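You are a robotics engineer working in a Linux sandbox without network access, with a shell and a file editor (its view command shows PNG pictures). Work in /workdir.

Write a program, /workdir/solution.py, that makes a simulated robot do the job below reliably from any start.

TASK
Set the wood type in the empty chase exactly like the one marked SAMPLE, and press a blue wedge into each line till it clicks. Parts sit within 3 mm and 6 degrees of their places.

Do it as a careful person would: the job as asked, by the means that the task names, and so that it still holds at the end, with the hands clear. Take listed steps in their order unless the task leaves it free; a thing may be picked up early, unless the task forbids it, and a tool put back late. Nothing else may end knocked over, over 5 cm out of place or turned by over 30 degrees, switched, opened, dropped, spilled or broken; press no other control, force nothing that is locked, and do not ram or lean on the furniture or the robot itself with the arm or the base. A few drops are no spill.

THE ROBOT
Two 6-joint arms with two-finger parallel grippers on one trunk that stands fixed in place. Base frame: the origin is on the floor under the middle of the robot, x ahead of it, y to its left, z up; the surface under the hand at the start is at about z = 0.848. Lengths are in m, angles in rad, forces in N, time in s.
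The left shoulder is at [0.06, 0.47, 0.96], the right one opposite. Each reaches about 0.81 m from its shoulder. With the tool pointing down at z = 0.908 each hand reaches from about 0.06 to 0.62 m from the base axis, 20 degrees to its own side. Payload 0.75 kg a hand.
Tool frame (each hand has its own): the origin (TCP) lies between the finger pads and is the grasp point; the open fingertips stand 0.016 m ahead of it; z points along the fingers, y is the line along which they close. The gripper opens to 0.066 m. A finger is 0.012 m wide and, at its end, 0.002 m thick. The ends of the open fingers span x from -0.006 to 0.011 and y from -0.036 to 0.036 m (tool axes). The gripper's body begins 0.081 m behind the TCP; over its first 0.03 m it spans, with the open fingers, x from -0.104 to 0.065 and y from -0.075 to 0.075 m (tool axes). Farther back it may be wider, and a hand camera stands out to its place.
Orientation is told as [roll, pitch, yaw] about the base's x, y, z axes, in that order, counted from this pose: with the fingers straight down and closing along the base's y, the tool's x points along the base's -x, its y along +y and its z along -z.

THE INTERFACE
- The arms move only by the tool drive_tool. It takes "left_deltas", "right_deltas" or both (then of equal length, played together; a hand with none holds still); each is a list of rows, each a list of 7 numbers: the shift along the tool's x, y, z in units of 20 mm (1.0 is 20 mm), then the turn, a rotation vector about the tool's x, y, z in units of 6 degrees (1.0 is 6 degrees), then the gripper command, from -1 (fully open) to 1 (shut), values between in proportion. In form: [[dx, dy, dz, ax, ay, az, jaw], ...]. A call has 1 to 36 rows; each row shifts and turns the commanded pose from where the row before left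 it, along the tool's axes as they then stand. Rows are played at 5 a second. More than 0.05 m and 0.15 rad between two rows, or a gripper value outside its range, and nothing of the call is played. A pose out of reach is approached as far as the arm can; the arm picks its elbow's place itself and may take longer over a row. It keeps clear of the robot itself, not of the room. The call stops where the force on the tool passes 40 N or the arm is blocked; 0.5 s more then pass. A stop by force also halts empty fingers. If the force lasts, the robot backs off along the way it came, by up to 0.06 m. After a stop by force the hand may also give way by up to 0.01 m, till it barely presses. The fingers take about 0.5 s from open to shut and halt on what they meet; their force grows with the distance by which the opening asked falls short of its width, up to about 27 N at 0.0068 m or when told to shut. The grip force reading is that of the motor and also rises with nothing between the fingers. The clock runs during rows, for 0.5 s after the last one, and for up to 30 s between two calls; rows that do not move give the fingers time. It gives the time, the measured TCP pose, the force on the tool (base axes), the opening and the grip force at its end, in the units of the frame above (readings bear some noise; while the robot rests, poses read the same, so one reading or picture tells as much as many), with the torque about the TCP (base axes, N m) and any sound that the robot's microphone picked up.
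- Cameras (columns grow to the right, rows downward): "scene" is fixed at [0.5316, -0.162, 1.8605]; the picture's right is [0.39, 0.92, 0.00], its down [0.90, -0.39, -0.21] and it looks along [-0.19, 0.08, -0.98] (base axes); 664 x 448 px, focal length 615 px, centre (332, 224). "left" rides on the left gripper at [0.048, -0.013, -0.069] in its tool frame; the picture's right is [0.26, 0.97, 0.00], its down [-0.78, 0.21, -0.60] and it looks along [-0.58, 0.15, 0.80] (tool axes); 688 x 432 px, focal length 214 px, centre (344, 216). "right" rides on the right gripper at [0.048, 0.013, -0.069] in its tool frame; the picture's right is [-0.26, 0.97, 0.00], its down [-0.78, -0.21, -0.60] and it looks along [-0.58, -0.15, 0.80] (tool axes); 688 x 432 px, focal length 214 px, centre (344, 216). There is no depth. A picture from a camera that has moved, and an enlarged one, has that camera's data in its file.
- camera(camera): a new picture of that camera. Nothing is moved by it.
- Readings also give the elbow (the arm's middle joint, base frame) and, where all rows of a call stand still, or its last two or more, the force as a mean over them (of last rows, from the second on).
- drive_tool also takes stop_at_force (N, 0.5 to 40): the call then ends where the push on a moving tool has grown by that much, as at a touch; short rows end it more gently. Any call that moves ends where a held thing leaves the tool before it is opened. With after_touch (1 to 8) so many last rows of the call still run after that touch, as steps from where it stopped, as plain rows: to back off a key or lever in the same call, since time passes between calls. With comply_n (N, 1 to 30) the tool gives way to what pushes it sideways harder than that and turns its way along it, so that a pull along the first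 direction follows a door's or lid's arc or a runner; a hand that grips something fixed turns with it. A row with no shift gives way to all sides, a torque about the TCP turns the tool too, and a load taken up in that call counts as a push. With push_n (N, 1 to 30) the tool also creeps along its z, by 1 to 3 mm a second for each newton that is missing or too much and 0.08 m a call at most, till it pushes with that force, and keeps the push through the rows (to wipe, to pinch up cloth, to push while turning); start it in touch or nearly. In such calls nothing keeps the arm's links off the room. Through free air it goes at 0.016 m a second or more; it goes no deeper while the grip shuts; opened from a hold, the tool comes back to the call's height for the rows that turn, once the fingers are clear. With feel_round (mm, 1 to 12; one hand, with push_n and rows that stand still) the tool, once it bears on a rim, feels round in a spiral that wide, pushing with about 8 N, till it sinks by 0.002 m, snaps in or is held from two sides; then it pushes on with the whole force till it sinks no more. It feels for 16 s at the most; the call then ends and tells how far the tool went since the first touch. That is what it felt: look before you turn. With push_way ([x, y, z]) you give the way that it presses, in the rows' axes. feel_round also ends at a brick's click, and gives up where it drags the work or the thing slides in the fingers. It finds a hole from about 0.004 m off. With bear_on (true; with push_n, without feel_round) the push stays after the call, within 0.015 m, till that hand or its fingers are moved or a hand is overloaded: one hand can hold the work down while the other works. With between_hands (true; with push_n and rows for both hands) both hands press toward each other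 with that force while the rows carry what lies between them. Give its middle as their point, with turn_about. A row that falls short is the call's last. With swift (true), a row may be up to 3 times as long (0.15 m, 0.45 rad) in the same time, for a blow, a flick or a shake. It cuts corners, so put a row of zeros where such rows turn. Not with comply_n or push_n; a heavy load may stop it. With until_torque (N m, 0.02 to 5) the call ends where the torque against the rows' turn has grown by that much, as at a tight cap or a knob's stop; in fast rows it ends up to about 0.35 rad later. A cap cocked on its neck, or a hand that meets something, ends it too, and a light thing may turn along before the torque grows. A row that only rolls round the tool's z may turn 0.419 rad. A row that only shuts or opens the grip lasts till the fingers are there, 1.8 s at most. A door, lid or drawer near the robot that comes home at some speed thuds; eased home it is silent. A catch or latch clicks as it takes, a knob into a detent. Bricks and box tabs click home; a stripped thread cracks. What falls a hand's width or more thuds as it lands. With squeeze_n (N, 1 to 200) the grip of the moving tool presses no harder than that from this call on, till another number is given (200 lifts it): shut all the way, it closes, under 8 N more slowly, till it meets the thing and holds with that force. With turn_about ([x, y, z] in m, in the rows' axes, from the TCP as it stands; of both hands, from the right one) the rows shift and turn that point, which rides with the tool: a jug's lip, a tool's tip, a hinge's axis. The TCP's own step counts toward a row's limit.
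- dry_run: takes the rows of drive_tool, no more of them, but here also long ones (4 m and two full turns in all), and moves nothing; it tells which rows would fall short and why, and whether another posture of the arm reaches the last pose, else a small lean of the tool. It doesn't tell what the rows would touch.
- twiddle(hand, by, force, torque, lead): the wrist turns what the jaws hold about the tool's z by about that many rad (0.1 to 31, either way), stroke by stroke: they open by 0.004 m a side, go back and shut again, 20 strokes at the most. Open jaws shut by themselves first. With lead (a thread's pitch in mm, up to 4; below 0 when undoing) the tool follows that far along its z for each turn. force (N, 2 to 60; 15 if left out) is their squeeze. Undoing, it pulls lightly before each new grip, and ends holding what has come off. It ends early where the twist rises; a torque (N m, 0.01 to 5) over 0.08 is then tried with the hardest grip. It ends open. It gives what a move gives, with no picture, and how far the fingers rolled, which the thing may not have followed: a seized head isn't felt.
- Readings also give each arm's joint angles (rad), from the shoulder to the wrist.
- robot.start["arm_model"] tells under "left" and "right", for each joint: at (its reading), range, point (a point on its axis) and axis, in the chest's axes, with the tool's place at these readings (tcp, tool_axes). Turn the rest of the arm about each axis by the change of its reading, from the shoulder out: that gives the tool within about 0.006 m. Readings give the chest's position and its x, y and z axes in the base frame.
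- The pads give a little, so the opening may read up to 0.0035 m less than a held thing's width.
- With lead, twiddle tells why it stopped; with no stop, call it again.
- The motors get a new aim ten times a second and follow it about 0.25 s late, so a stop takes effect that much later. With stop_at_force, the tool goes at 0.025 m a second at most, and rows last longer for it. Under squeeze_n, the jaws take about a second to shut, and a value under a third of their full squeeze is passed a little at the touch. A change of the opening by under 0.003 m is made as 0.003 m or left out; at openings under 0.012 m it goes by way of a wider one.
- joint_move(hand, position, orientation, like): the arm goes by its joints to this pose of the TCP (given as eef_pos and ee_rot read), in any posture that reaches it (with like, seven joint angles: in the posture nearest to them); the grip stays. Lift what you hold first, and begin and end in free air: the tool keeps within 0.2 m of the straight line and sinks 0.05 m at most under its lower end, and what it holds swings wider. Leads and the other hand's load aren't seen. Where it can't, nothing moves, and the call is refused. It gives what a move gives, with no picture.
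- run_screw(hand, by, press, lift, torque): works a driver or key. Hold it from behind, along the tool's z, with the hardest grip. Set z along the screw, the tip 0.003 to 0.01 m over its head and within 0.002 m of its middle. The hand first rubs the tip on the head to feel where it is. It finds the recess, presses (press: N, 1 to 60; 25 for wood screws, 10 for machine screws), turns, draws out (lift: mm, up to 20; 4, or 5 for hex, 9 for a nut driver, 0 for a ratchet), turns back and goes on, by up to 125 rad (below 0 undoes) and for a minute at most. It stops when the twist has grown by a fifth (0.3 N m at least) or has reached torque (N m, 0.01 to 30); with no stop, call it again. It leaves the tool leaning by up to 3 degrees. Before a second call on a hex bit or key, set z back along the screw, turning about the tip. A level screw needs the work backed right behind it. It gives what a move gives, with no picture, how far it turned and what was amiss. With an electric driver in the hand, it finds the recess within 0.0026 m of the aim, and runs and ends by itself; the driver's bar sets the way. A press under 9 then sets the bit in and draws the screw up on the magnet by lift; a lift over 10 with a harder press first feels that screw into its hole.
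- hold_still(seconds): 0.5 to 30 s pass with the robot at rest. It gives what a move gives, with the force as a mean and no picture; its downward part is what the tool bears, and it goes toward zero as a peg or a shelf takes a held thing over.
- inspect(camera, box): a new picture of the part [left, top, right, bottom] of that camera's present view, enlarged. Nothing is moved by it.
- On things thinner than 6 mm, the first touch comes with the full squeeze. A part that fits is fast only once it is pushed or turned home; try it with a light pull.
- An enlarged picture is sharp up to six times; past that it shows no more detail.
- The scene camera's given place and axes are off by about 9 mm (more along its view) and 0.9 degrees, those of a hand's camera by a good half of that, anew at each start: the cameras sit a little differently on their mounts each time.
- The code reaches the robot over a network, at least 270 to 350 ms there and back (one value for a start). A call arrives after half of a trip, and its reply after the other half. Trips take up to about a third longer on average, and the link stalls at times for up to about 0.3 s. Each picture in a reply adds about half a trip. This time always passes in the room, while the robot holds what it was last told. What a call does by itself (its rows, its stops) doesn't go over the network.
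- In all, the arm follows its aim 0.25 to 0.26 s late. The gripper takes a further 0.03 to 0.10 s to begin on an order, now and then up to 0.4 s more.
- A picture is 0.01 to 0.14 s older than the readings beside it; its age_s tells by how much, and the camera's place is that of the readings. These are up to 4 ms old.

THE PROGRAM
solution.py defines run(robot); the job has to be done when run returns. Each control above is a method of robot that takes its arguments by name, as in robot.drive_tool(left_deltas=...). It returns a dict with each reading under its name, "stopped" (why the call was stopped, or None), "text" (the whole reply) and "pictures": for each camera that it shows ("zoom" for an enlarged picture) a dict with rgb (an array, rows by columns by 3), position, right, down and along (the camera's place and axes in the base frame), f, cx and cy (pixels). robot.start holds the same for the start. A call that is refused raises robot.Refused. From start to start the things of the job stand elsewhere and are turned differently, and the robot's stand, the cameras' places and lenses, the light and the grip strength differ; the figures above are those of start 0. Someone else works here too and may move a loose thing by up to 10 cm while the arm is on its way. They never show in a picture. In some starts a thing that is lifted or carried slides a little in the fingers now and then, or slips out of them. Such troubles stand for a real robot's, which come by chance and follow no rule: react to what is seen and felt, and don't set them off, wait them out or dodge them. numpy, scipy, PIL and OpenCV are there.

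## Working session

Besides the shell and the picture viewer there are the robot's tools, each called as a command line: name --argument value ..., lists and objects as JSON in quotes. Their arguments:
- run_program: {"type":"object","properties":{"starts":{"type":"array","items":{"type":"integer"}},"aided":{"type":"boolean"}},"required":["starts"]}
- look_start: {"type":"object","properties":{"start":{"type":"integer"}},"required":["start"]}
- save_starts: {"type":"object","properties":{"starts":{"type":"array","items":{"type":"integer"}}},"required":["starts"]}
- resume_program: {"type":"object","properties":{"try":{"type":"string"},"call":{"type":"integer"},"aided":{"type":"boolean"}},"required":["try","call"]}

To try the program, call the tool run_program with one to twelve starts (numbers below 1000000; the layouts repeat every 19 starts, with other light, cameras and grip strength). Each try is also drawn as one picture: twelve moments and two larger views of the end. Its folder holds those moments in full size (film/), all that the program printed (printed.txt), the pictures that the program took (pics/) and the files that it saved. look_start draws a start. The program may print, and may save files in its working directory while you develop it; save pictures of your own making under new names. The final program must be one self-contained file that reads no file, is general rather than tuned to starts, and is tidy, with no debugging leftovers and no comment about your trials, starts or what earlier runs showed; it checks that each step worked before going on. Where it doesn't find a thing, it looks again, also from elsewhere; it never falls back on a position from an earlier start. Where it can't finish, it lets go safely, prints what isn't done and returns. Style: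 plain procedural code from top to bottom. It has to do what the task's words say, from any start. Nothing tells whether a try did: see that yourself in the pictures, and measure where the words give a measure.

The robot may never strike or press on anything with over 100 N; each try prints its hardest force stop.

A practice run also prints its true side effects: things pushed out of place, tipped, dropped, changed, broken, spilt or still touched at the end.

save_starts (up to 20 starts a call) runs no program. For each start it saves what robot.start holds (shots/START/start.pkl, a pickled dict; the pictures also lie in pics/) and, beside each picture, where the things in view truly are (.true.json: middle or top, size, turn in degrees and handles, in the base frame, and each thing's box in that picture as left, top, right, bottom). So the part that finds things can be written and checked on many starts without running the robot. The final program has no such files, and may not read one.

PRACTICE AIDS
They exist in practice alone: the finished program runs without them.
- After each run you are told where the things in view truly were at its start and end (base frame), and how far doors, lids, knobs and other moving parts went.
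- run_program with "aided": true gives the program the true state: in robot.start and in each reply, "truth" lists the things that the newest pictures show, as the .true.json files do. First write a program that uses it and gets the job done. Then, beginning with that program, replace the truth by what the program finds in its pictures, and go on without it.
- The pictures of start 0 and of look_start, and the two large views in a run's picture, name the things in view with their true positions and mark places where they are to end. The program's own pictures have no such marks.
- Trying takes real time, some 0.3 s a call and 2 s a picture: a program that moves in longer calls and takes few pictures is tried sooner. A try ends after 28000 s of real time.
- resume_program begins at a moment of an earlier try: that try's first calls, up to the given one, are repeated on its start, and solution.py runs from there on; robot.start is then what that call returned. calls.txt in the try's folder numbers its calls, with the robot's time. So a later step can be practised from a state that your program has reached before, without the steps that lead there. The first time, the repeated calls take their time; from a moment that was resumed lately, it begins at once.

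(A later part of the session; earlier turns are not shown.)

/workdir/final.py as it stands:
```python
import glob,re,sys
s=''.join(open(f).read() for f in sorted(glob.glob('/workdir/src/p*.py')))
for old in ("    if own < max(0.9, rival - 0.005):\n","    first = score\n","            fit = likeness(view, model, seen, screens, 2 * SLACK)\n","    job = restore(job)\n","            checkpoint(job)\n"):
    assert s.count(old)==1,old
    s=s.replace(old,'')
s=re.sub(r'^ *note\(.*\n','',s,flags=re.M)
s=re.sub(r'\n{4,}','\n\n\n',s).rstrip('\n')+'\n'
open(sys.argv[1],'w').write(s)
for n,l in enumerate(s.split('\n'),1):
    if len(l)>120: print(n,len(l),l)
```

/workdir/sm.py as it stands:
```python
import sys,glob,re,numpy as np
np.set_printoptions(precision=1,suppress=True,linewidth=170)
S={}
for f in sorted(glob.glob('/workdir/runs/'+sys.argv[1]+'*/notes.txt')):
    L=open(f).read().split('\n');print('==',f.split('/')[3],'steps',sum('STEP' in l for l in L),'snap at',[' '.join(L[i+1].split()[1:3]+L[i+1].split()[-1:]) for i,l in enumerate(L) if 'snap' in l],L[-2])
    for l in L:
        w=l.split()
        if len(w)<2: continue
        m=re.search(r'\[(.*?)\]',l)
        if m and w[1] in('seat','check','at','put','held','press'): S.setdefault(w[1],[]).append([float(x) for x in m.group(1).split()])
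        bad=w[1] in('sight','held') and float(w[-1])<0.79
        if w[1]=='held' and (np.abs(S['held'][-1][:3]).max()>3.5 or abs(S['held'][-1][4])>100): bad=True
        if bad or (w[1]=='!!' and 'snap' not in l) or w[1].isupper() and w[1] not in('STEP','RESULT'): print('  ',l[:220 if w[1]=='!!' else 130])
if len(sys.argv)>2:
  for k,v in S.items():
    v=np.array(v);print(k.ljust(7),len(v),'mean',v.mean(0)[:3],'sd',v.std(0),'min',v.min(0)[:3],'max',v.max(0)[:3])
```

run_program --starts '[401,402,403,404,405,406,407,408,409,410,411,412]'

```text
start 401: the program ran to its end; ended at 1793 s after 976 calls; force stops 0; side effects: none; picture: runs/039_start401/film.png
truly, at the start (base frame, m): empty type chase middle [0.491, -0.139, 0.856], turned -96.0 degrees; letter c block middle [0.555, 0.191, 0.864], turned -83.0 degrees; letter r block middle [0.444, 0.177, 0.864], turned -83.0 degrees; letter a block middle [0.541, 0.298, 0.864], turned -83.0 degrees; letter f block middle [0.499, 0.184, 0.864], turned -83.0 degrees; letter t block middle [0.43, 0.284, 0.864], turned -83.0 degrees; diamond ornament block middle [0.506, 0.13, 0.864], turned -83.0 degrees; letter f block middle [0.395, 0.116, 0.864], turned -83.0 degrees; letter a block middle [0.548, 0.245, 0.864], turned -83.0 degrees; letter i block middle [0.458, 0.07, 0.864], turned -83.0 degrees; letter r block middle [0.486, 0.291, 0.864], turned -83.0 degrees; diamond ornament block middle [0.437, 0.23, 0.864], turned -83.0 degrees; letter t block middle [0.513, 0.077, 0.864], turned -83.0 degrees; letter o block middle [0.569, 0.084, 0.864], turned -83.0 degrees; letter d block middle [0.402, 0.062, 0.864], turned -83.0 degrees; letter a block middle [0.381, 0.223, 0.864],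 turned -83.0 degrees
truly, at the end (base frame, m): empty type chase middle [0.488, -0.14, 0.856], turned -97.0 degrees; letter c block middle [0.533, -0.208, 0.865], turned -97.0 degrees; letter r block middle [0.491, -0.116, 0.865], turned -97.0 degrees; letter a block middle [0.486, -0.158, 0.865], turned -97.0 degrees; letter f block middle [0.482, -0.185, 0.865], turned -97.0 degrees; letter t block middle [0.545, -0.1, 0.865], turned -97.0 degrees; diamond ornament block middle [0.494, -0.092, 0.865], turned -97.0 degrees; letter f block middle [0.542, -0.124, 0.865], turned -97.0 degrees; letter a block middle [0.539, -0.151, 0.865], turned -97.0 degrees; letter i block middle [0.488, -0.136, 0.865], turned -97.0 degrees; letter r block middle [0.536, -0.18, 0.865], turned -97.0 degrees; diamond ornament block middle [0.48, -0.206, 0.865], turned -97.0 degrees; letter t block middle [0.429, -0.197, 0.865], turned -97.0 degrees; letter o block middle [0.432, -0.171, 0.865], turned -97.0 degrees; letter d block middle [0.435, -0.145, 0.865], turned -97.0 degrees; letter a block middle [0.438, -0.116, 0.865], turned -97.0 degrees
Line 1 is set and locked.
Line 2 is set and locked.
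Line 3 is set and locked.

start 402: the program ran to its end; ended at 1624 s after 897 calls; force stops 0; side effects: none; picture: runs/039_start402/film.png
truly, at the start (base frame, m): empty type chase middle [0.421, -0.158, 0.86], turned -84.0 degrees; letter c block middle [0.585, 0.127, 0.867], turned -97.0 degrees; letter r block middle [0.474, 0.14, 0.867], turned -97.0 degrees; letter a block middle [0.598, 0.234, 0.867], turned -97.0 degrees; letter f block middle [0.53, 0.134, 0.867], turned -97.0 degrees; letter t block middle [0.487, 0.248, 0.867], turned -97.0 degrees; diamond ornament block middle [0.523, 0.08, 0.867], turned -97.0 degrees; letter f block middle [0.412, 0.093, 0.867], turned -97.0 degrees; letter a block middle [0.592, 0.181, 0.867], turned -97.0 degrees; letter i block middle [0.461, 0.033, 0.867], turned -97.0 degrees; letter r block middle [0.542, 0.241, 0.867], turned -97.0 degrees; diamond ornament block middle [0.48, 0.194, 0.867], turned -97.0 degrees; letter t block middle [0.517, 0.026, 0.867], turned -97.0 degrees; letter o block middle [0.572, 0.02, 0.867], turned -97.0 degrees; letter d block middle [0.406, 0.04, 0.867], turned -97.0 degrees; letter a block middle [0.425, 0.201, 0.867], turned -97.0 degrees
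truly, at the end (base frame, m): empty type chase middle [0.42, -0.158, 0.86], turned -84.0 degrees; letter c block middle [0.478, -0.215, 0.868], turned -84.0 degrees; letter r block middle [0.475, -0.187, 0.868], turned -84.0 degrees; letter a block middle [0.366, -0.146, 0.868], turned -84.0 degrees; letter f block middle [0.424, -0.203, 0.868], turned -84.0 degrees; letter t block middle [0.467, -0.107, 0.868], turned -85.0 degrees; diamond ornament block middle [0.415, -0.109, 0.868], turned -85.0 degrees; letter f block middle [0.469, -0.131, 0.868], turned -84.0 degrees; letter a block middle [0.421, -0.177, 0.868], turned -84.0 degrees; letter i block middle [0.419, -0.155, 0.868], turned -84.0 degrees; letter r block middle [0.417, -0.134, 0.868], turned -84.0 degrees; diamond ornament block middle [0.427, -0.224, 0.868], turned -84.0 degrees; letter t block middle [0.374, -0.227, 0.868], turned -84.0 degrees; letter o block middle [0.372, -0.201, 0.868], turned -84.0 degrees; letter d block middle [0.369, -0.174, 0.868], turned -84.0 degrees; letter a block middle [0.472, -0.157, 0.868], turned -84.0 degrees
Line 1 is set and locked.
Line 2 is set and locked.
Line 3 is set and locked.

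start 403: the program ran to its end; ended at 1356 s after 764 calls; force stops 0; side effects: none; picture: runs/039_start403/film.png
truly, at the start (base frame, m): empty type chase middle [0.391, -0.113, 0.865], turned -90.0 degrees; letter c block middle [0.494, 0.151, 0.873], turned -92.0 degrees; letter r block middle [0.382, 0.155, 0.873], turned -92.0 degrees; letter a block middle [0.497, 0.259, 0.873], turned -92.0 degrees; letter f block middle [0.438, 0.153, 0.873], turned -92.0 degrees; letter t block middle [0.385, 0.263, 0.873], turned -92.0 degrees; diamond ornament block middle [0.436, 0.099, 0.873], turned -92.0 degrees; letter f block middle [0.324, 0.103, 0.873], turned -92.0 degrees; letter a block middle [0.496, 0.205, 0.873], turned -92.0 degrees; letter i block middle [0.378, 0.047, 0.873], turned -92.0 degrees; letter r block middle [0.441, 0.261, 0.873], turned -92.0 degrees; diamond ornament block middle [0.384, 0.209, 0.873], turned -92.0 degrees; letter t block middle [0.434, 0.045, 0.873], turned -92.0 degrees; letter o block middle [0.49, 0.043, 0.873], turned -92.0 degrees; letter d block middle [0.322, 0.049, 0.873], turned -92.0 degrees; letter a block middle [0.328, 0.211, 0.873], turned -92.0 degrees
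truly, at the end (base frame, m): empty type chase middle [0.391, -0.114, 0.865], turned -90.0 degrees; letter c block middle [0.442, -0.176, 0.874], turned -90.0 degrees; letter r block middle [0.39, -0.089, 0.874], turned -90.0 degrees; letter a block middle [0.39, -0.132, 0.874], turned -90.0 degrees; letter f block middle [0.39, -0.159, 0.874], turned -90.0 degrees; letter t block middle [0.339, -0.177, 0.874], turned -90.0 degrees; diamond ornament block middle [0.39, -0.18, 0.874], turned -90.0 degrees; letter f block middle [0.442, -0.091, 0.874], turned -90.0 degrees; letter a block middle [0.443, -0.118, 0.874], turned -90.0 degrees; letter i block middle [0.391, -0.11, 0.874], turned -90.0 degrees; letter r block middle [0.442, -0.148, 0.874], turned -90.0 degrees; diamond ornament block middle [0.391, -0.065, 0.874], turned -90.0 degrees; letter t block middle [0.443, -0.068, 0.874], turned -90.0 degrees; letter o block middle [0.339, -0.151, 0.874], turned -90.0 degrees; letter d block middle [0.339, -0.124, 0.874], turned -90.0 degrees; letter a block middle [0.339, -0.096, 0.874], turned -90.0 degrees
Setback: a thing is not where it was last seen
Line 1 is set and locked.
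Line 2 is set and locked.
Line 3 is set and locked.

start 404: the program ran to its end; ended at 1166 s after 676 calls; force stops 0; side effects: none; picture: runs/039_start404/film.png
truly, at the start (base frame, m): empty type chase middle [0.367, -0.256, 0.858], turned -81.0 degrees; letter c block middle [0.492, 0.051, 0.865], turned -86.0 degrees; letter r block middle [0.38, 0.044, 0.865], turned -86.0 degrees; letter a block middle [0.484, 0.159, 0.865], turned -86.0 degrees; letter f block middle [0.436, 0.048, 0.865], turned -86.0 degrees; letter t block middle [0.372, 0.151, 0.865], turned -86.0 degrees; diamond ornament block middle [0.439, -0.006, 0.865], turned -86.0 degrees; letter f block middle [0.328, -0.014, 0.865], turned -86.0 degrees; letter a block middle [0.488, 0.105, 0.865], turned -86.0 degrees; letter i block middle [0.387, -0.064, 0.865], turned -86.0 degrees; letter r block middle [0.428, 0.155, 0.865], turned -86.0 degrees; diamond ornament block middle [0.376, 0.097, 0.865], turned -86.0 degrees; letter t block middle [0.443, -0.06, 0.865], turned -86.0 degrees; letter o block middle [0.499, -0.056, 0.865], turned -86.0 degrees; letter d block middle [0.332, -0.068, 0.865], turned -86.0 degrees; letter a block middle [0.32, 0.093, 0.865], turned -86.0 degrees
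truly, at the end (base frame, m): empty type chase middle [0.365, -0.257, 0.858], turned -81.0 degrees; letter c block middle [0.427, -0.31, 0.866], turned -81.0 degrees; letter r block middle [0.422, -0.283, 0.866], turned -81.0 degrees; letter a block middle [0.368, -0.275, 0.866], turned -81.0 degrees; letter f block middle [0.372, -0.301, 0.866], turned -81.0 degrees; letter t block middle [0.323, -0.328, 0.866], turned -81.0 degrees; diamond ornament block middle [0.376, -0.322, 0.866], turned -81.0 degrees; letter f block middle [0.413, -0.226, 0.866], turned -81.0 degrees; letter a block middle [0.311, -0.247, 0.866], turned -81.0 degrees; letter i block middle [0.365, -0.253, 0.866], turned -81.0 degrees; letter r block middle [0.362, -0.232, 0.866], turned -81.0 degrees; diamond ornament block middle [0.358, -0.209, 0.866], turned -81.0 degrees; letter t block middle [0.41, -0.203, 0.866], turned -81.0 degrees; letter o block middle [0.319, -0.302, 0.866], turned -81.0 degrees; letter d block middle [0.315, -0.275, 0.866], turned -81.0 degrees; letter a block middle [0.417, -0.253, 0.866], turned -81.0 degrees
Setback: a thing is not where it was last seen
Line 1 is set and locked.
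Line 2 is set and locked.
Line 3 is set and locked.

start 405: the program ran to its end; ended at 1162 s after 677 calls; force stops 0; side effects: none; picture: runs/039_start405/film.png
truly, at the start (base frame, m): empty type chase middle [0.355, -0.112, 0.849], turned -95.0 degrees; letter c block middle [0.472, 0.171, 0.857], turned -91.0 degrees; letter r block middle [0.36, 0.172, 0.857], turned -91.0 degrees; letter a block middle [0.473, 0.279, 0.857], turned -91.0 degrees; letter f block middle [0.416, 0.172, 0.857], turned -91.0 degrees; letter t block middle [0.361, 0.28, 0.857], turned -91.0 degrees; diamond ornament block middle [0.416, 0.118, 0.857], turned -91.0 degrees; letter f block middle [0.304, 0.119, 0.857], turned -91.0 degrees; letter a block middle [0.473, 0.225, 0.857], turned -91.0 degrees; letter i block middle [0.359, 0.064, 0.857], turned -91.0 degrees; letter r block middle [0.417, 0.28, 0.857], turned -91.0 degrees; diamond ornament block middle [0.361, 0.226, 0.857], turned -91.0 degrees; letter t block middle [0.415, 0.064, 0.857], turned -91.0 degrees; letter o block middle [0.471, 0.063, 0.857], turned -91.0 degrees; letter d block middle [0.303, 0.065, 0.857], turned -91.0 degrees; letter a block middle [0.305, 0.227, 0.857], turned -91.0 degrees
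truly, at the end (base frame, m): empty type chase middle [0.356, -0.113, 0.849], turned -95.0 degrees; letter c block middle [0.402, -0.179, 0.858], turned -95.0 degrees; letter r block middle [0.404, -0.151, 0.858], turned -95.0 degrees; letter a block middle [0.354, -0.131, 0.858], turned -95.0 degrees; letter f block middle [0.351, -0.158, 0.858], turned -95.0 degrees; letter t block middle [0.298, -0.172, 0.858], turned -95.0 degrees; diamond ornament block middle [0.36, -0.064, 0.858], turned -95.0 degrees; letter f block middle [0.409, -0.095, 0.858], turned -95.0 degrees; letter a block middle [0.305, -0.091, 0.858], turned -95.0 degrees; letter i block middle [0.356, -0.109, 0.858], turned -95.0 degrees; letter r block middle [0.358, -0.088, 0.858], turned -95.0 degrees; diamond ornament block middle [0.35, -0.179, 0.858], turned -95.0 degrees; letter t block middle [0.411, -0.071, 0.858], turned -96.0 degrees; letter o block middle [0.301, -0.146, 0.858], turned -95.0 degrees; letter d block middle [0.303, -0.119, 0.858], turned -95.0 degrees; letter a block middle [0.407, -0.121, 0.858], turned -95.0 degrees
Setback: a thing is not where it was last seen
Line 1 is set and locked.
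Line 2 is set and locked.
Line 3 is set and locked.

start 406: the program ran to its end; ended at 1310 s after 760 calls; force stops 0; side effects: none; picture: runs/039_start406/film.png
truly, at the start (base frame, m): empty type chase middle [0.401, -0.188, 0.86], turned -93.0 degrees; letter c block middle [0.504, 0.115, 0.868], turned -88.0 degrees; letter r block middle [0.393, 0.112, 0.868], turned -88.0 degrees; letter a block middle [0.501, 0.223, 0.868], turned -88.0 degrees; letter f block middle [0.449, 0.113, 0.868], turned -88.0 degrees; letter t block middle [0.389, 0.22, 0.868], turned -88.0 degrees; diamond ornament block middle [0.45, 0.059, 0.868], turned -88.0 degrees; letter f block middle [0.338, 0.056, 0.868], turned -88.0 degrees; letter a block middle [0.503, 0.169, 0.868], turned -88.0 degrees; letter i block middle [0.396, 0.004, 0.868], turned -88.0 degrees; letter r block middle [0.445, 0.221, 0.868], turned -88.0 degrees; diamond ornament block middle [0.391, 0.166, 0.868], turned -88.0 degrees; letter t block middle [0.452, 0.005, 0.868], turned -88.0 degrees; letter o block middle [0.508, 0.007, 0.868], turned -88.0 degrees; letter d block middle [0.34, 0.002, 0.868], turned -88.0 degrees; letter a block middle [0.335, 0.164, 0.868], turned -88.0 degrees
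truly, at the end (base frame, m): empty type chase middle [0.401, -0.188, 0.86], turned -93.0 degrees; letter c block middle [0.449, -0.253, 0.869], turned -93.0 degrees; letter r block middle [0.45, -0.225, 0.869], turned -93.0 degrees; letter a block middle [0.399, -0.206, 0.869], turned -93.0 degrees; letter f block middle [0.398, -0.233, 0.869], turned -93.0 degrees; letter t block middle [0.345, -0.249, 0.869], turned -93.0 degrees; diamond ornament block middle [0.403, -0.14, 0.869], turned -93.0 degrees; letter f block middle [0.454, -0.168, 0.869], turned -93.0 degrees; letter a block middle [0.35, -0.168, 0.869], turned -93.0 degrees; letter i block middle [0.4, -0.184, 0.869], turned -93.0 degrees; letter r block middle [0.402, -0.164, 0.869], turned -93.0 degrees; diamond ornament block middle [0.397, -0.254, 0.869], turned -93.0 degrees; letter t block middle [0.455, -0.145, 0.869], turned -93.0 degrees; letter o block middle [0.346, -0.223, 0.869], turned -93.0 degrees; letter d block middle [0.348, -0.196, 0.869], turned -93.0 degrees; letter a block middle [0.453, -0.195, 0.869], turned -93.0 degrees
Line 1 is set and locked.
Line 2 is set and locked.
Line 3 is set and locked.

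start 407: the program ran to its end; ended at 1476 s after 830 calls; force stops 0; side effects: none; picture: runs/039_start407/film.png
truly, at the start (base frame, m): empty type chase middle [0.47, -0.186, 0.864], turned -95.0 degrees; letter c block middle [0.51, 0.094, 0.872], turned -83.0 degrees; letter r block middle [0.399, 0.081, 0.872], turned -83.0 degrees; letter a block middle [0.497, 0.201, 0.872], turned -83.0 degrees; letter f block middle [0.455, 0.087, 0.872], turned -83.0 degrees; letter t block middle [0.386, 0.188, 0.872], turned -83.0 degrees; diamond ornament block middle [0.461, 0.034, 0.872], turned -83.0 degrees; letter f block middle [0.35, 0.02, 0.872], turned -83.0 degrees; letter a block middle [0.504, 0.147, 0.872], turned -83.0 degrees; letter i block middle [0.412, -0.027, 0.872], turned -83.0 degrees; letter r block middle [0.442, 0.194, 0.872], turned -83.0 degrees; diamond ornament block middle [0.392, 0.134, 0.872], turned -83.0 degrees; letter t block middle [0.467, -0.02, 0.872], turned -83.0 degrees; letter o block middle [0.523, -0.013, 0.872], turned -83.0 degrees; letter d block middle [0.356, -0.033, 0.872], turned -83.0 degrees; letter a block middle [0.337, 0.127, 0.872], turned -83.0 degrees
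truly, at the end (base frame, m): empty type chase middle [0.467, -0.187, 0.864], turned -95.0 degrees; letter c block middle [0.513, -0.254, 0.873], turned -95.0 degrees; letter r block middle [0.515, -0.226, 0.873], turned -95.0 degrees; letter a block middle [0.416, -0.164, 0.873], turned -95.0 degrees; letter f block middle [0.462, -0.232, 0.873], turned -95.0 degrees; letter t block middle [0.409, -0.245, 0.873], turned -95.0 degrees; diamond ornament block middle [0.471, -0.138, 0.873], turned -95.0 degrees; letter f block middle [0.52, -0.169, 0.873], turned -95.0 degrees; letter a block middle [0.465, -0.205, 0.873], turned -95.0 degrees; letter i block middle [0.467, -0.183, 0.873], turned -95.0 degrees; letter r block middle [0.469, -0.162, 0.873], turned -95.0 degrees; diamond ornament block middle [0.46, -0.253, 0.873], turned -95.0 degrees; letter t block middle [0.522, -0.145, 0.873], turned -96.0 degrees; letter o block middle [0.411, -0.219, 0.873], turned -95.0 degrees; letter d block middle [0.414, -0.193, 0.873], turned -95.0 degrees; letter a block middle [0.518, -0.196, 0.873], turned -95.0 degrees
Line 1 is set and locked.
Line 2 is set and locked.
Line 3 is set and locked.

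start 408: the program ran to its end; ended at 1603 s after 885 calls; force stops 0; side effects: none; picture: runs/039_start408/film.png
truly, at the start (base frame, m): empty type chase middle [0.455, -0.119, 0.867], turned -103.0 degrees; letter c block middle [0.554, 0.174, 0.875], turned -93.0 degrees; letter r block middle [0.442, 0.18, 0.875], turned -93.0 degrees; letter a block middle [0.559, 0.282, 0.875], turned -93.0 degrees; letter f block middle [0.498, 0.177, 0.875], turned -93.0 degrees; letter t block middle [0.447, 0.288, 0.875], turned -93.0 degrees; diamond ornament block middle [0.495, 0.123, 0.875], turned -93.0 degrees; letter f block middle [0.383, 0.129, 0.875], turned -93.0 degrees; letter a block middle [0.556, 0.228, 0.875], turned -93.0 degrees; letter i block middle [0.436, 0.072, 0.875], turned -93.0 degrees; letter r block middle [0.503, 0.285, 0.875], turned -93.0 degrees; diamond ornament block middle [0.444, 0.234, 0.875], turned -93.0 degrees; letter t block middle [0.492, 0.069, 0.875], turned -93.0 degrees; letter o block middle [0.548, 0.066, 0.875], turned -93.0 degrees; letter d block middle [0.38, 0.075, 0.875], turned -93.0 degrees; letter a block middle [0.389, 0.237, 0.875], turned -93.0 degrees
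truly, at the end (base frame, m): empty type chase middle [0.453, -0.119, 0.867], turned -104.0 degrees; letter c block middle [0.489, -0.192, 0.876], turned -104.0 degrees; letter r block middle [0.458, -0.095, 0.876], turned -104.0 degrees; letter a block middle [0.449, -0.137, 0.876], turned -104.0 degrees; letter f block middle [0.442, -0.163, 0.876], turned -104.0 degrees; letter t block middle [0.514, -0.086, 0.876], turned -104.0 degrees; diamond ornament block middle [0.464, -0.072, 0.876], turned -104.0 degrees; letter f block middle [0.509, -0.109, 0.876], turned -104.0 degrees; letter a block middle [0.407, -0.09, 0.876], turned -104.0 degrees; letter i block middle [0.454, -0.116, 0.876], turned -104.0 degrees; letter r block middle [0.495, -0.165, 0.876], turned -104.0 degrees; diamond ornament block middle [0.437, -0.184, 0.876], turned -104.0 degrees; letter t block middle [0.387, -0.169, 0.876], turned -104.0 degrees; letter o block middle [0.393, -0.144, 0.876], turned -104.0 degrees; letter d block middle [0.4, -0.117, 0.876], turned -104.0 degrees; letter a block middle [0.502, -0.136, 0.876], turned -104.0 degrees
Line 1 is set and locked.
Line 2 is set and locked.
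Line 3 is set and locked.

start 409: the program ran to its end; ended at 1250 s after 714 calls; force stops 0; side effects: none; picture: runs/039_start409/film.png
truly, at the start (base frame, m): empty type chase middle [0.384, -0.182, 0.849], turned -90.0 degrees; letter c block middle [0.48, 0.117, 0.856], turned -89.0 degrees; letter r block middle [0.368, 0.115, 0.856], turned -89.0 degrees; letter a block middle [0.477, 0.225, 0.856], turned -89.0 degrees; letter f block middle [0.424, 0.116, 0.856], turned -89.0 degrees; letter t block middle [0.365, 0.222, 0.856], turned -89.0 degrees; diamond ornament block middle [0.425, 0.062, 0.856], turned -89.0 degrees; letter f block middle [0.313, 0.059, 0.856], turned -89.0 degrees; letter a block middle [0.478, 0.171, 0.856], turned -89.0 degrees; letter i block middle [0.37, 0.007, 0.856], turned -89.0 degrees; letter r block middle [0.421, 0.224, 0.856], turned -89.0 degrees; diamond ornament block middle [0.366, 0.168, 0.856], turned -89.0 degrees; letter t block middle [0.426, 0.008, 0.856], turned -89.0 degrees; letter o block middle [0.482, 0.009, 0.856], turned -89.0 degrees; letter d block middle [0.314, 0.005, 0.856], turned -89.0 degrees; letter a block middle [0.31, 0.167, 0.856], turned -89.0 degrees
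truly, at the end (base frame, m): empty type chase middle [0.387, -0.186, 0.849], turned -88.0 degrees; letter c block middle [0.441, -0.246, 0.857], turned -88.0 degrees; letter r block middle [0.44, -0.218, 0.857], turned -88.0 degrees; letter a block middle [0.334, -0.169, 0.857], turned -88.0 degrees; letter f block middle [0.388, -0.231, 0.857], turned -88.0 degrees; letter t block middle [0.337, -0.251, 0.857], turned -88.0 degrees; diamond ornament block middle [0.389, -0.252, 0.857], turned -88.0 degrees; letter f block middle [0.439, -0.161, 0.857], turned -88.0 degrees; letter a block middle [0.387, -0.204, 0.857], turned -88.0 degrees; letter i block middle [0.387, -0.182, 0.857], turned -88.0 degrees; letter r block middle [0.386, -0.161, 0.857], turned -88.0 degrees; diamond ornament block middle [0.385, -0.137, 0.857], turned -88.0 degrees; letter t block middle [0.437, -0.137, 0.857], turned -89.0 degrees; letter o block middle [0.336, -0.225, 0.857], turned -88.0 degrees; letter d block middle [0.335, -0.198, 0.857], turned -88.0 degrees; letter a block middle [0.439, -0.188, 0.857], turned -88.0 degrees
Setback: a thing is not where it was last seen
Line 1 is set and locked.
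Line 2 is set and locked.
Line 3 is set and locked.

start 410: the program ran to its end; ended at 1315 s after 762 calls; force stops 0; side effects: none; picture: runs/039_start410/film.png
truly, at the start (base frame, m): empty type chase middle [0.478, -0.219, 0.856], turned -80.0 degrees; letter c block middle [0.512, 0.102, 0.863], turned -83.0 degrees; letter r block middle [0.401, 0.089, 0.863], turned -83.0 degrees; letter a block middle [0.499, 0.21, 0.863], turned -83.0 degrees; letter f block middle [0.457, 0.096, 0.863], turned -83.0 degrees; letter t block middle [0.388, 0.196, 0.863], turned -83.0 degrees; diamond ornament block middle [0.463, 0.042, 0.863], turned -83.0 degrees; letter f block middle [0.352, 0.029, 0.863], turned -83.0 degrees; letter a block middle [0.506, 0.156, 0.863], turned -83.0 degrees; letter i block middle [0.414, -0.018, 0.863], turned -83.0 degrees; letter r block middle [0.444, 0.203, 0.863], turned -83.0 degrees; diamond ornament block middle [0.395, 0.143, 0.863], turned -83.0 degrees; letter t block middle [0.47, -0.012, 0.863], turned -83.0 degrees; letter o block middle [0.525, -0.005, 0.863], turned -83.0 degrees; letter d block middle [0.358, -0.025, 0.863], turned -83.0 degrees; letter a block middle [0.339, 0.136, 0.863], turned -83.0 degrees
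truly, at the end (base frame, m): empty type chase middle [0.473, -0.221, 0.856], turned -81.0 degrees; letter c block middle [0.535, -0.273, 0.864], turned -81.0 degrees; letter r block middle [0.53, -0.246, 0.864], turned -81.0 degrees; letter a block middle [0.476, -0.239, 0.864], turned -81.0 degrees; letter f block middle [0.48, -0.265, 0.864], turned -81.0 degrees; letter t block middle [0.432, -0.292, 0.864], turned -81.0 degrees; diamond ornament block middle [0.465, -0.172, 0.864], turned -81.0 degrees; letter f block middle [0.52, -0.19, 0.864], turned -81.0 degrees; letter a block middle [0.418, -0.212, 0.864], turned -81.0 degrees; letter i block middle [0.472, -0.217, 0.864], turned -81.0 degrees; letter r block middle [0.469, -0.196, 0.864], turned -81.0 degrees; diamond ornament block middle [0.484, -0.286, 0.864], turned -81.0 degrees; letter t block middle [0.516, -0.166, 0.864], turned -81.0 degrees; letter o block middle [0.428, -0.266, 0.864], turned -81.0 degrees; letter d block middle [0.423, -0.24, 0.864], turned -81.0 degrees; letter a block middle [0.525, -0.216, 0.864], turned -81.0 degrees
Line 1 is set and locked.
Line 2 is set and locked.
Line 3 is set and locked.

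start 411: the program ran to its end; ended at 1525 s after 825 calls; force stops 0; side effects: none; picture: runs/039_start411/film.png
truly, at the start (base frame, m): empty type chase middle [0.426, -0.096, 0.866], turned -99.0 degrees; letter c block middle [0.536, 0.171, 0.874], turned -94.0 degrees; letter r block middle [0.424, 0.178, 0.874], turned -94.0 degrees; letter a block middle [0.543, 0.279, 0.874], turned -94.0 degrees; letter f block middle [0.48, 0.175, 0.874], turned -94.0 degrees; letter t block middle [0.431, 0.286, 0.874], turned -94.0 degrees; diamond ornament block middle [0.477, 0.121, 0.874], turned -94.0 degrees; letter f block middle [0.365, 0.128, 0.874], turned -94.0 degrees; letter a block middle [0.539, 0.225, 0.874], turned -94.0 degrees; letter i block middle [0.417, 0.07, 0.874], turned -94.0 degrees; letter r block middle [0.487, 0.282, 0.874], turned -94.0 degrees; diamond ornament block middle [0.428, 0.232, 0.874], turned -94.0 degrees; letter t block middle [0.473, 0.067, 0.874], turned -94.0 degrees; letter o block middle [0.529, 0.063, 0.874], turned -94.0 degrees; letter d block middle [0.361, 0.074, 0.874], turned -94.0 degrees; letter a block middle [0.372, 0.236, 0.874], turned -94.0 degrees
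truly, at the end (base frame, m): empty type chase middle [0.428, -0.095, 0.866], turned -99.0 degrees; letter c block middle [0.469, -0.165, 0.875], turned -99.0 degrees; letter r block middle [0.474, -0.137, 0.875], turned -99.0 degrees; letter a block middle [0.478, -0.108, 0.875], turned -99.0 degrees; letter f block middle [0.42, -0.14, 0.875], turned -99.0 degrees; letter t block middle [0.486, -0.058, 0.875], turned -99.0 degrees; diamond ornament block middle [0.435, -0.047, 0.875], turned -99.0 degrees; letter f block middle [0.482, -0.081, 0.875], turned -99.0 degrees; letter a block middle [0.425, -0.113, 0.875], turned -99.0 degrees; letter i block middle [0.428, -0.092, 0.875], turned -99.0 degrees; letter r block middle [0.431, -0.071, 0.875], turned -99.0 degrees; diamond ornament block middle [0.417, -0.161, 0.875], turned -99.0 degrees; letter t block middle [0.367, -0.15, 0.875], turned -99.0 degrees; letter o block middle [0.37, -0.125, 0.875], turned -99.0 degrees; letter d block middle [0.374, -0.098, 0.875], turned -99.0 degrees; letter a block middle [0.379, -0.07, 0.875], turned -99.0 degrees
Line 1 is set and locked.
Line 2 is set and locked.
Line 3 is set and locked.

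start 412: the program ran to its end; ended at 1198 s after 669 calls; force stops 0; side effects: none; picture: runs/039_start412/film.png
truly, at the start (base frame, m): empty type chase middle [0.386, -0.207, 0.858], turned -102.0 degrees; letter c block middle [0.47, 0.066, 0.865], turned -94.0 degrees; letter r block middle [0.358, 0.075, 0.865], turned -94.0 degrees; letter a block middle [0.478, 0.174, 0.865], turned -94.0 degrees; letter f block middle [0.414, 0.07, 0.865], turned -94.0 degrees; letter t block middle [0.366, 0.182, 0.865], turned -94.0 degrees; diamond ornament block middle [0.41, 0.017, 0.865], turned -94.0 degrees; letter f block middle [0.298, 0.025, 0.865], turned -94.0 degrees; letter a block middle [0.474, 0.12, 0.865], turned -94.0 degrees; letter i block middle [0.35, -0.033, 0.865], turned -94.0 degrees; letter r block middle [0.422, 0.178, 0.865], turned -94.0 degrees; diamond ornament block middle [0.362, 0.128, 0.865], turned -94.0 degrees; letter t block middle [0.406, -0.037, 0.865], turned -94.0 degrees; letter o block middle [0.461, -0.042, 0.865], turned -94.0 degrees; letter d block middle [0.294, -0.029, 0.865], turned -94.0 degrees; letter a block middle [0.306, 0.133, 0.865], turned -94.0 degrees
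truly, at the end (base frame, m): empty type chase middle [0.388, -0.206, 0.858], turned -102.0 degrees; letter c block middle [0.425, -0.278, 0.866], turned -102.0 degrees; letter r block middle [0.431, -0.251, 0.866], turned -102.0 degrees; letter a block middle [0.384, -0.224, 0.866], turned -102.0 degrees; letter f block middle [0.379, -0.25, 0.866], turned -102.0 degrees; letter t block middle [0.324, -0.257, 0.866], turned -102.0 degrees; diamond ornament block middle [0.374, -0.271, 0.866], turned -102.0 degrees; letter f block middle [0.444, -0.195, 0.866], turned -102.0 degrees; letter a block middle [0.342, -0.178, 0.866], turned -102.0 degrees; letter i block middle [0.389, -0.202, 0.866], turned -102.0 degrees; letter r block middle [0.393, -0.182, 0.866], turned -102.0 degrees; diamond ornament block middle [0.399, -0.158, 0.866], turned -103.0 degrees; letter t block middle [0.449, -0.172, 0.866], turned -102.0 degrees; letter o block middle [0.329, -0.232, 0.866], turned -102.0 degrees; letter d block middle [0.335, -0.205, 0.866], turned -102.0 degrees; letter a block middle [0.438, -0.221, 0.866], turned -102.0 degrees
Line 1 is set and locked.
Line 2 is set and locked.
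Line 3 is set and locked.
```

```bash
cd /workdir; python3 sm.py 039 | cut -c1-150
```

```text
== 039_start401 steps 39 snap at ['press 6 8.60)', 'press 6 14.80)', 'press 4 17.20)'] #976 cpu 125.49
   #975 DONE
== 039_start402 steps 36 snap at ['press 10 20.10)', 'press 10 17.20)', 'press 2 10.10)'] #897 cpu 124.16
   #681 held left 25.38 [-2.8 0.3 4.0 -0.2 89.8 -3.6] 0.97
   #896 DONE
== 039_start403 steps 30 snap at ['press 8 18.40)', 'press 6 18.00)', 'press 6 18.70)'] #764 cpu 101.16
   #180 sight right 31.03 blur 2.22 [0.0 0.0 0.0 0.0 0.0 0.0] 0.19
   #180 SETBACK a thing is not where it was last seen
   #519 held right 24.30 [1.8 0.0 -4.5 -0.1 7.8 -1.3] 0.95
   #542 held left 28.43 [-2.2 0.4 4.6 0.8 47.4 -0.3] 0.94
   #696 held left 16.00 [-1.1 0.0 1.3 0.7 -100.6 -3.4] 0.99
   #763 DONE
== 039_start404 steps 26 snap at ['press 2 9.30)', 'press 4 16.00)', 'press 6 16.70)'] #676 cpu 91.22
   #118 sight right 29.30 blur 2.31 [0.0 0.0 0.0 0.0 0.0 0.0] 0.19
   #118 SETBACK a thing is not where it was last seen
   #675 DONE
== 039_start405 steps 27 snap at ['press 4 16.90)', 'press 4 12.20)', 'press 0 7.10)'] #677 cpu 95.99
   #474 sight right 28.24 blur 2.38 [0.0 0.0 0.0 0.0 0.0 0.0] 0.19
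   #474 SETBACK a thing is not where it was last seen
   #676 DONE
== 039_start406 steps 30 snap at ['press 8 19.20)', 'press 4 15.70)', 'press 8 21.80)'] #760 cpu 107.69
   #77 held left 27.12 [-1.3 -0.0 5.7 -0.6 10.4 -0.4] 0.97
   #759 DONE
== 039_start407 steps 33 snap at ['press 2 7.90)', 'press 4 15.40)', 'press 4 13.80)'] #830 cpu 122.92
   #829 DONE
== 039_start408 steps 36 snap at ['press 4 15.00)', 'press 0 13.40)', 'press 4 12.30)'] #885 cpu 120.23
   #123 AGAIN
   #884 DONE
== 039_start409 steps 29 snap at ['press 2 7.90)', 'press 4 12.30)', 'press 2 10.10)'] #714 cpu 102.63
   #115 sight right 28.77 blur 2.35 [0.0 0.0 0.0 0.0 0.0 0.0] 0.19
   #115 SETBACK a thing is not where it was last seen
   #626 held left 16.00 [-3.9 0.5 2.0 -0.3 63.7 -2.5] 0.98
   #628 held left 16.00 [-1.3 0.4 3.0 -0.5 -173.9 -2.5] 0.97
   #684 held left 16.00 [-1.6 0.0 0.8 -0.9 113.4 0.4] 0.93
   #713 DONE
== 039_start410 steps 30 snap at ['press 4 15.90)', 'press 2 15.10)', 'press 4 12.80)'] #762 cpu 104.26
   #761 DONE
== 039_start411 steps 33 snap at ['press 2 14.60)', 'press 8 15.00)', 'press 6 12.40)'] #825 cpu 110.88
   #158 held right 28.97 [2.0 -0.3 -4.8 -0.0 -1.1 1.4] 0.94
   #672 held left 16.00 [-1.4 0.2 1.0 1.9 117.2 0.7] 0.98
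   #824 DONE
== 039_start412 steps 25 snap at ['press 6 17.50)', 'press 6 14.70)', 'press 10 20.70)'] #669 cpu 95.29
   #668 DONE
```

```bash
cd /workdir && python3 final.py solution.py && python3 -m py_compile solution.py && wc solution.py && grep -nE "note\(|open\(|pickle|truth|imwrite|\.save\(" solution.py; awk 'length>120' solution.py | wc -l; head -40 solution.py
```

```text
 1720 11022 85374 solution.py
0
"""Copy the SAMPLE forme into the empty chase and lock each line with a wedge.

The scene camera reads the sample and lists the loose parts. The hand cameras measure each
part and the chase from close by. After every step the table is looked over again, and the
next step is chosen from what is seen; run() at the end of the file is that loop.

Poses are 4x4 matrices in the base frame. A part's or a chase's own frame stands under its
middle, with x along the line of type and z up. A "thing" or "part" is a pair of a model and
its pose, a "doubt" is a covariance, and "screens" are things that may hide what is looked at.
"""
from types import SimpleNamespace

import cv2
import numpy as np
from scipy import linalg, ndimage
from scipy.spatial.transform import Rotation

# The arms. ARM_ERRORS are the spreads of the errors of six joints, the scene frame and the tool.
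SIDE = {"left": 1.0, "right": -1.0}
CAMERAS = ("scene", "right", "left")
DOWN = np.diag([-1.0, 1.0, -1.0])
UPPER_ARM = np.array([0.0595, 0.0, 0.3])
FOREARM = 0.3
HAND = 0.1998
JOINT_LIMITS = np.array([(-3.0, -1.75, 0.41, -3.0, 0.1, -3.02), (3.0, 1.2, 3.0, 3.0, 2.17, 3.02)])
FRICTION = np.array([0.003, 0.017, 0.007, 0.003, 0.004, 0.004])
STIFFNESS = np.array([100.0, 135.0, 200.0, 80.0, 80.0, 10.0])
ARM_ERRORS = (0.008, 0.008, 0.008, 0.015, 0.015, 0.015, 0.014, 0.014, 0.012, 0.015,
              0.003, 0.003, 0.003, 0.04, 0.04, 0.04)

# The gripper, in the tool frame.
FINGERTIP = np.array([0.005, 0.0, 0.0142])
PAD = FINGERTIP - [0.0, 0.0, 0.004]
FINGER_CORNERS = np.array([(0, -0.003, 0.014), (0.01, -0.003, 0.014), (0, 0.001, 0.014), (0.01, 0.001, 0.014),
                           (-0.003, 0.007, 0.002), (0.013, 0.007, 0.002)])
HAND_CORNERS = np.array([(x, side * y, z) for side in (-1, 1)
                         for x, y, z in ((-0.107, 0.025, -0.095), (0.062, 0.025, -0.057), (0.0, 0.075, -0.081))])

# Sizes of the chases, the type and the wedges.
CHASE_SIZE = np.array([0.1791, 0.1626, 0.016])
```

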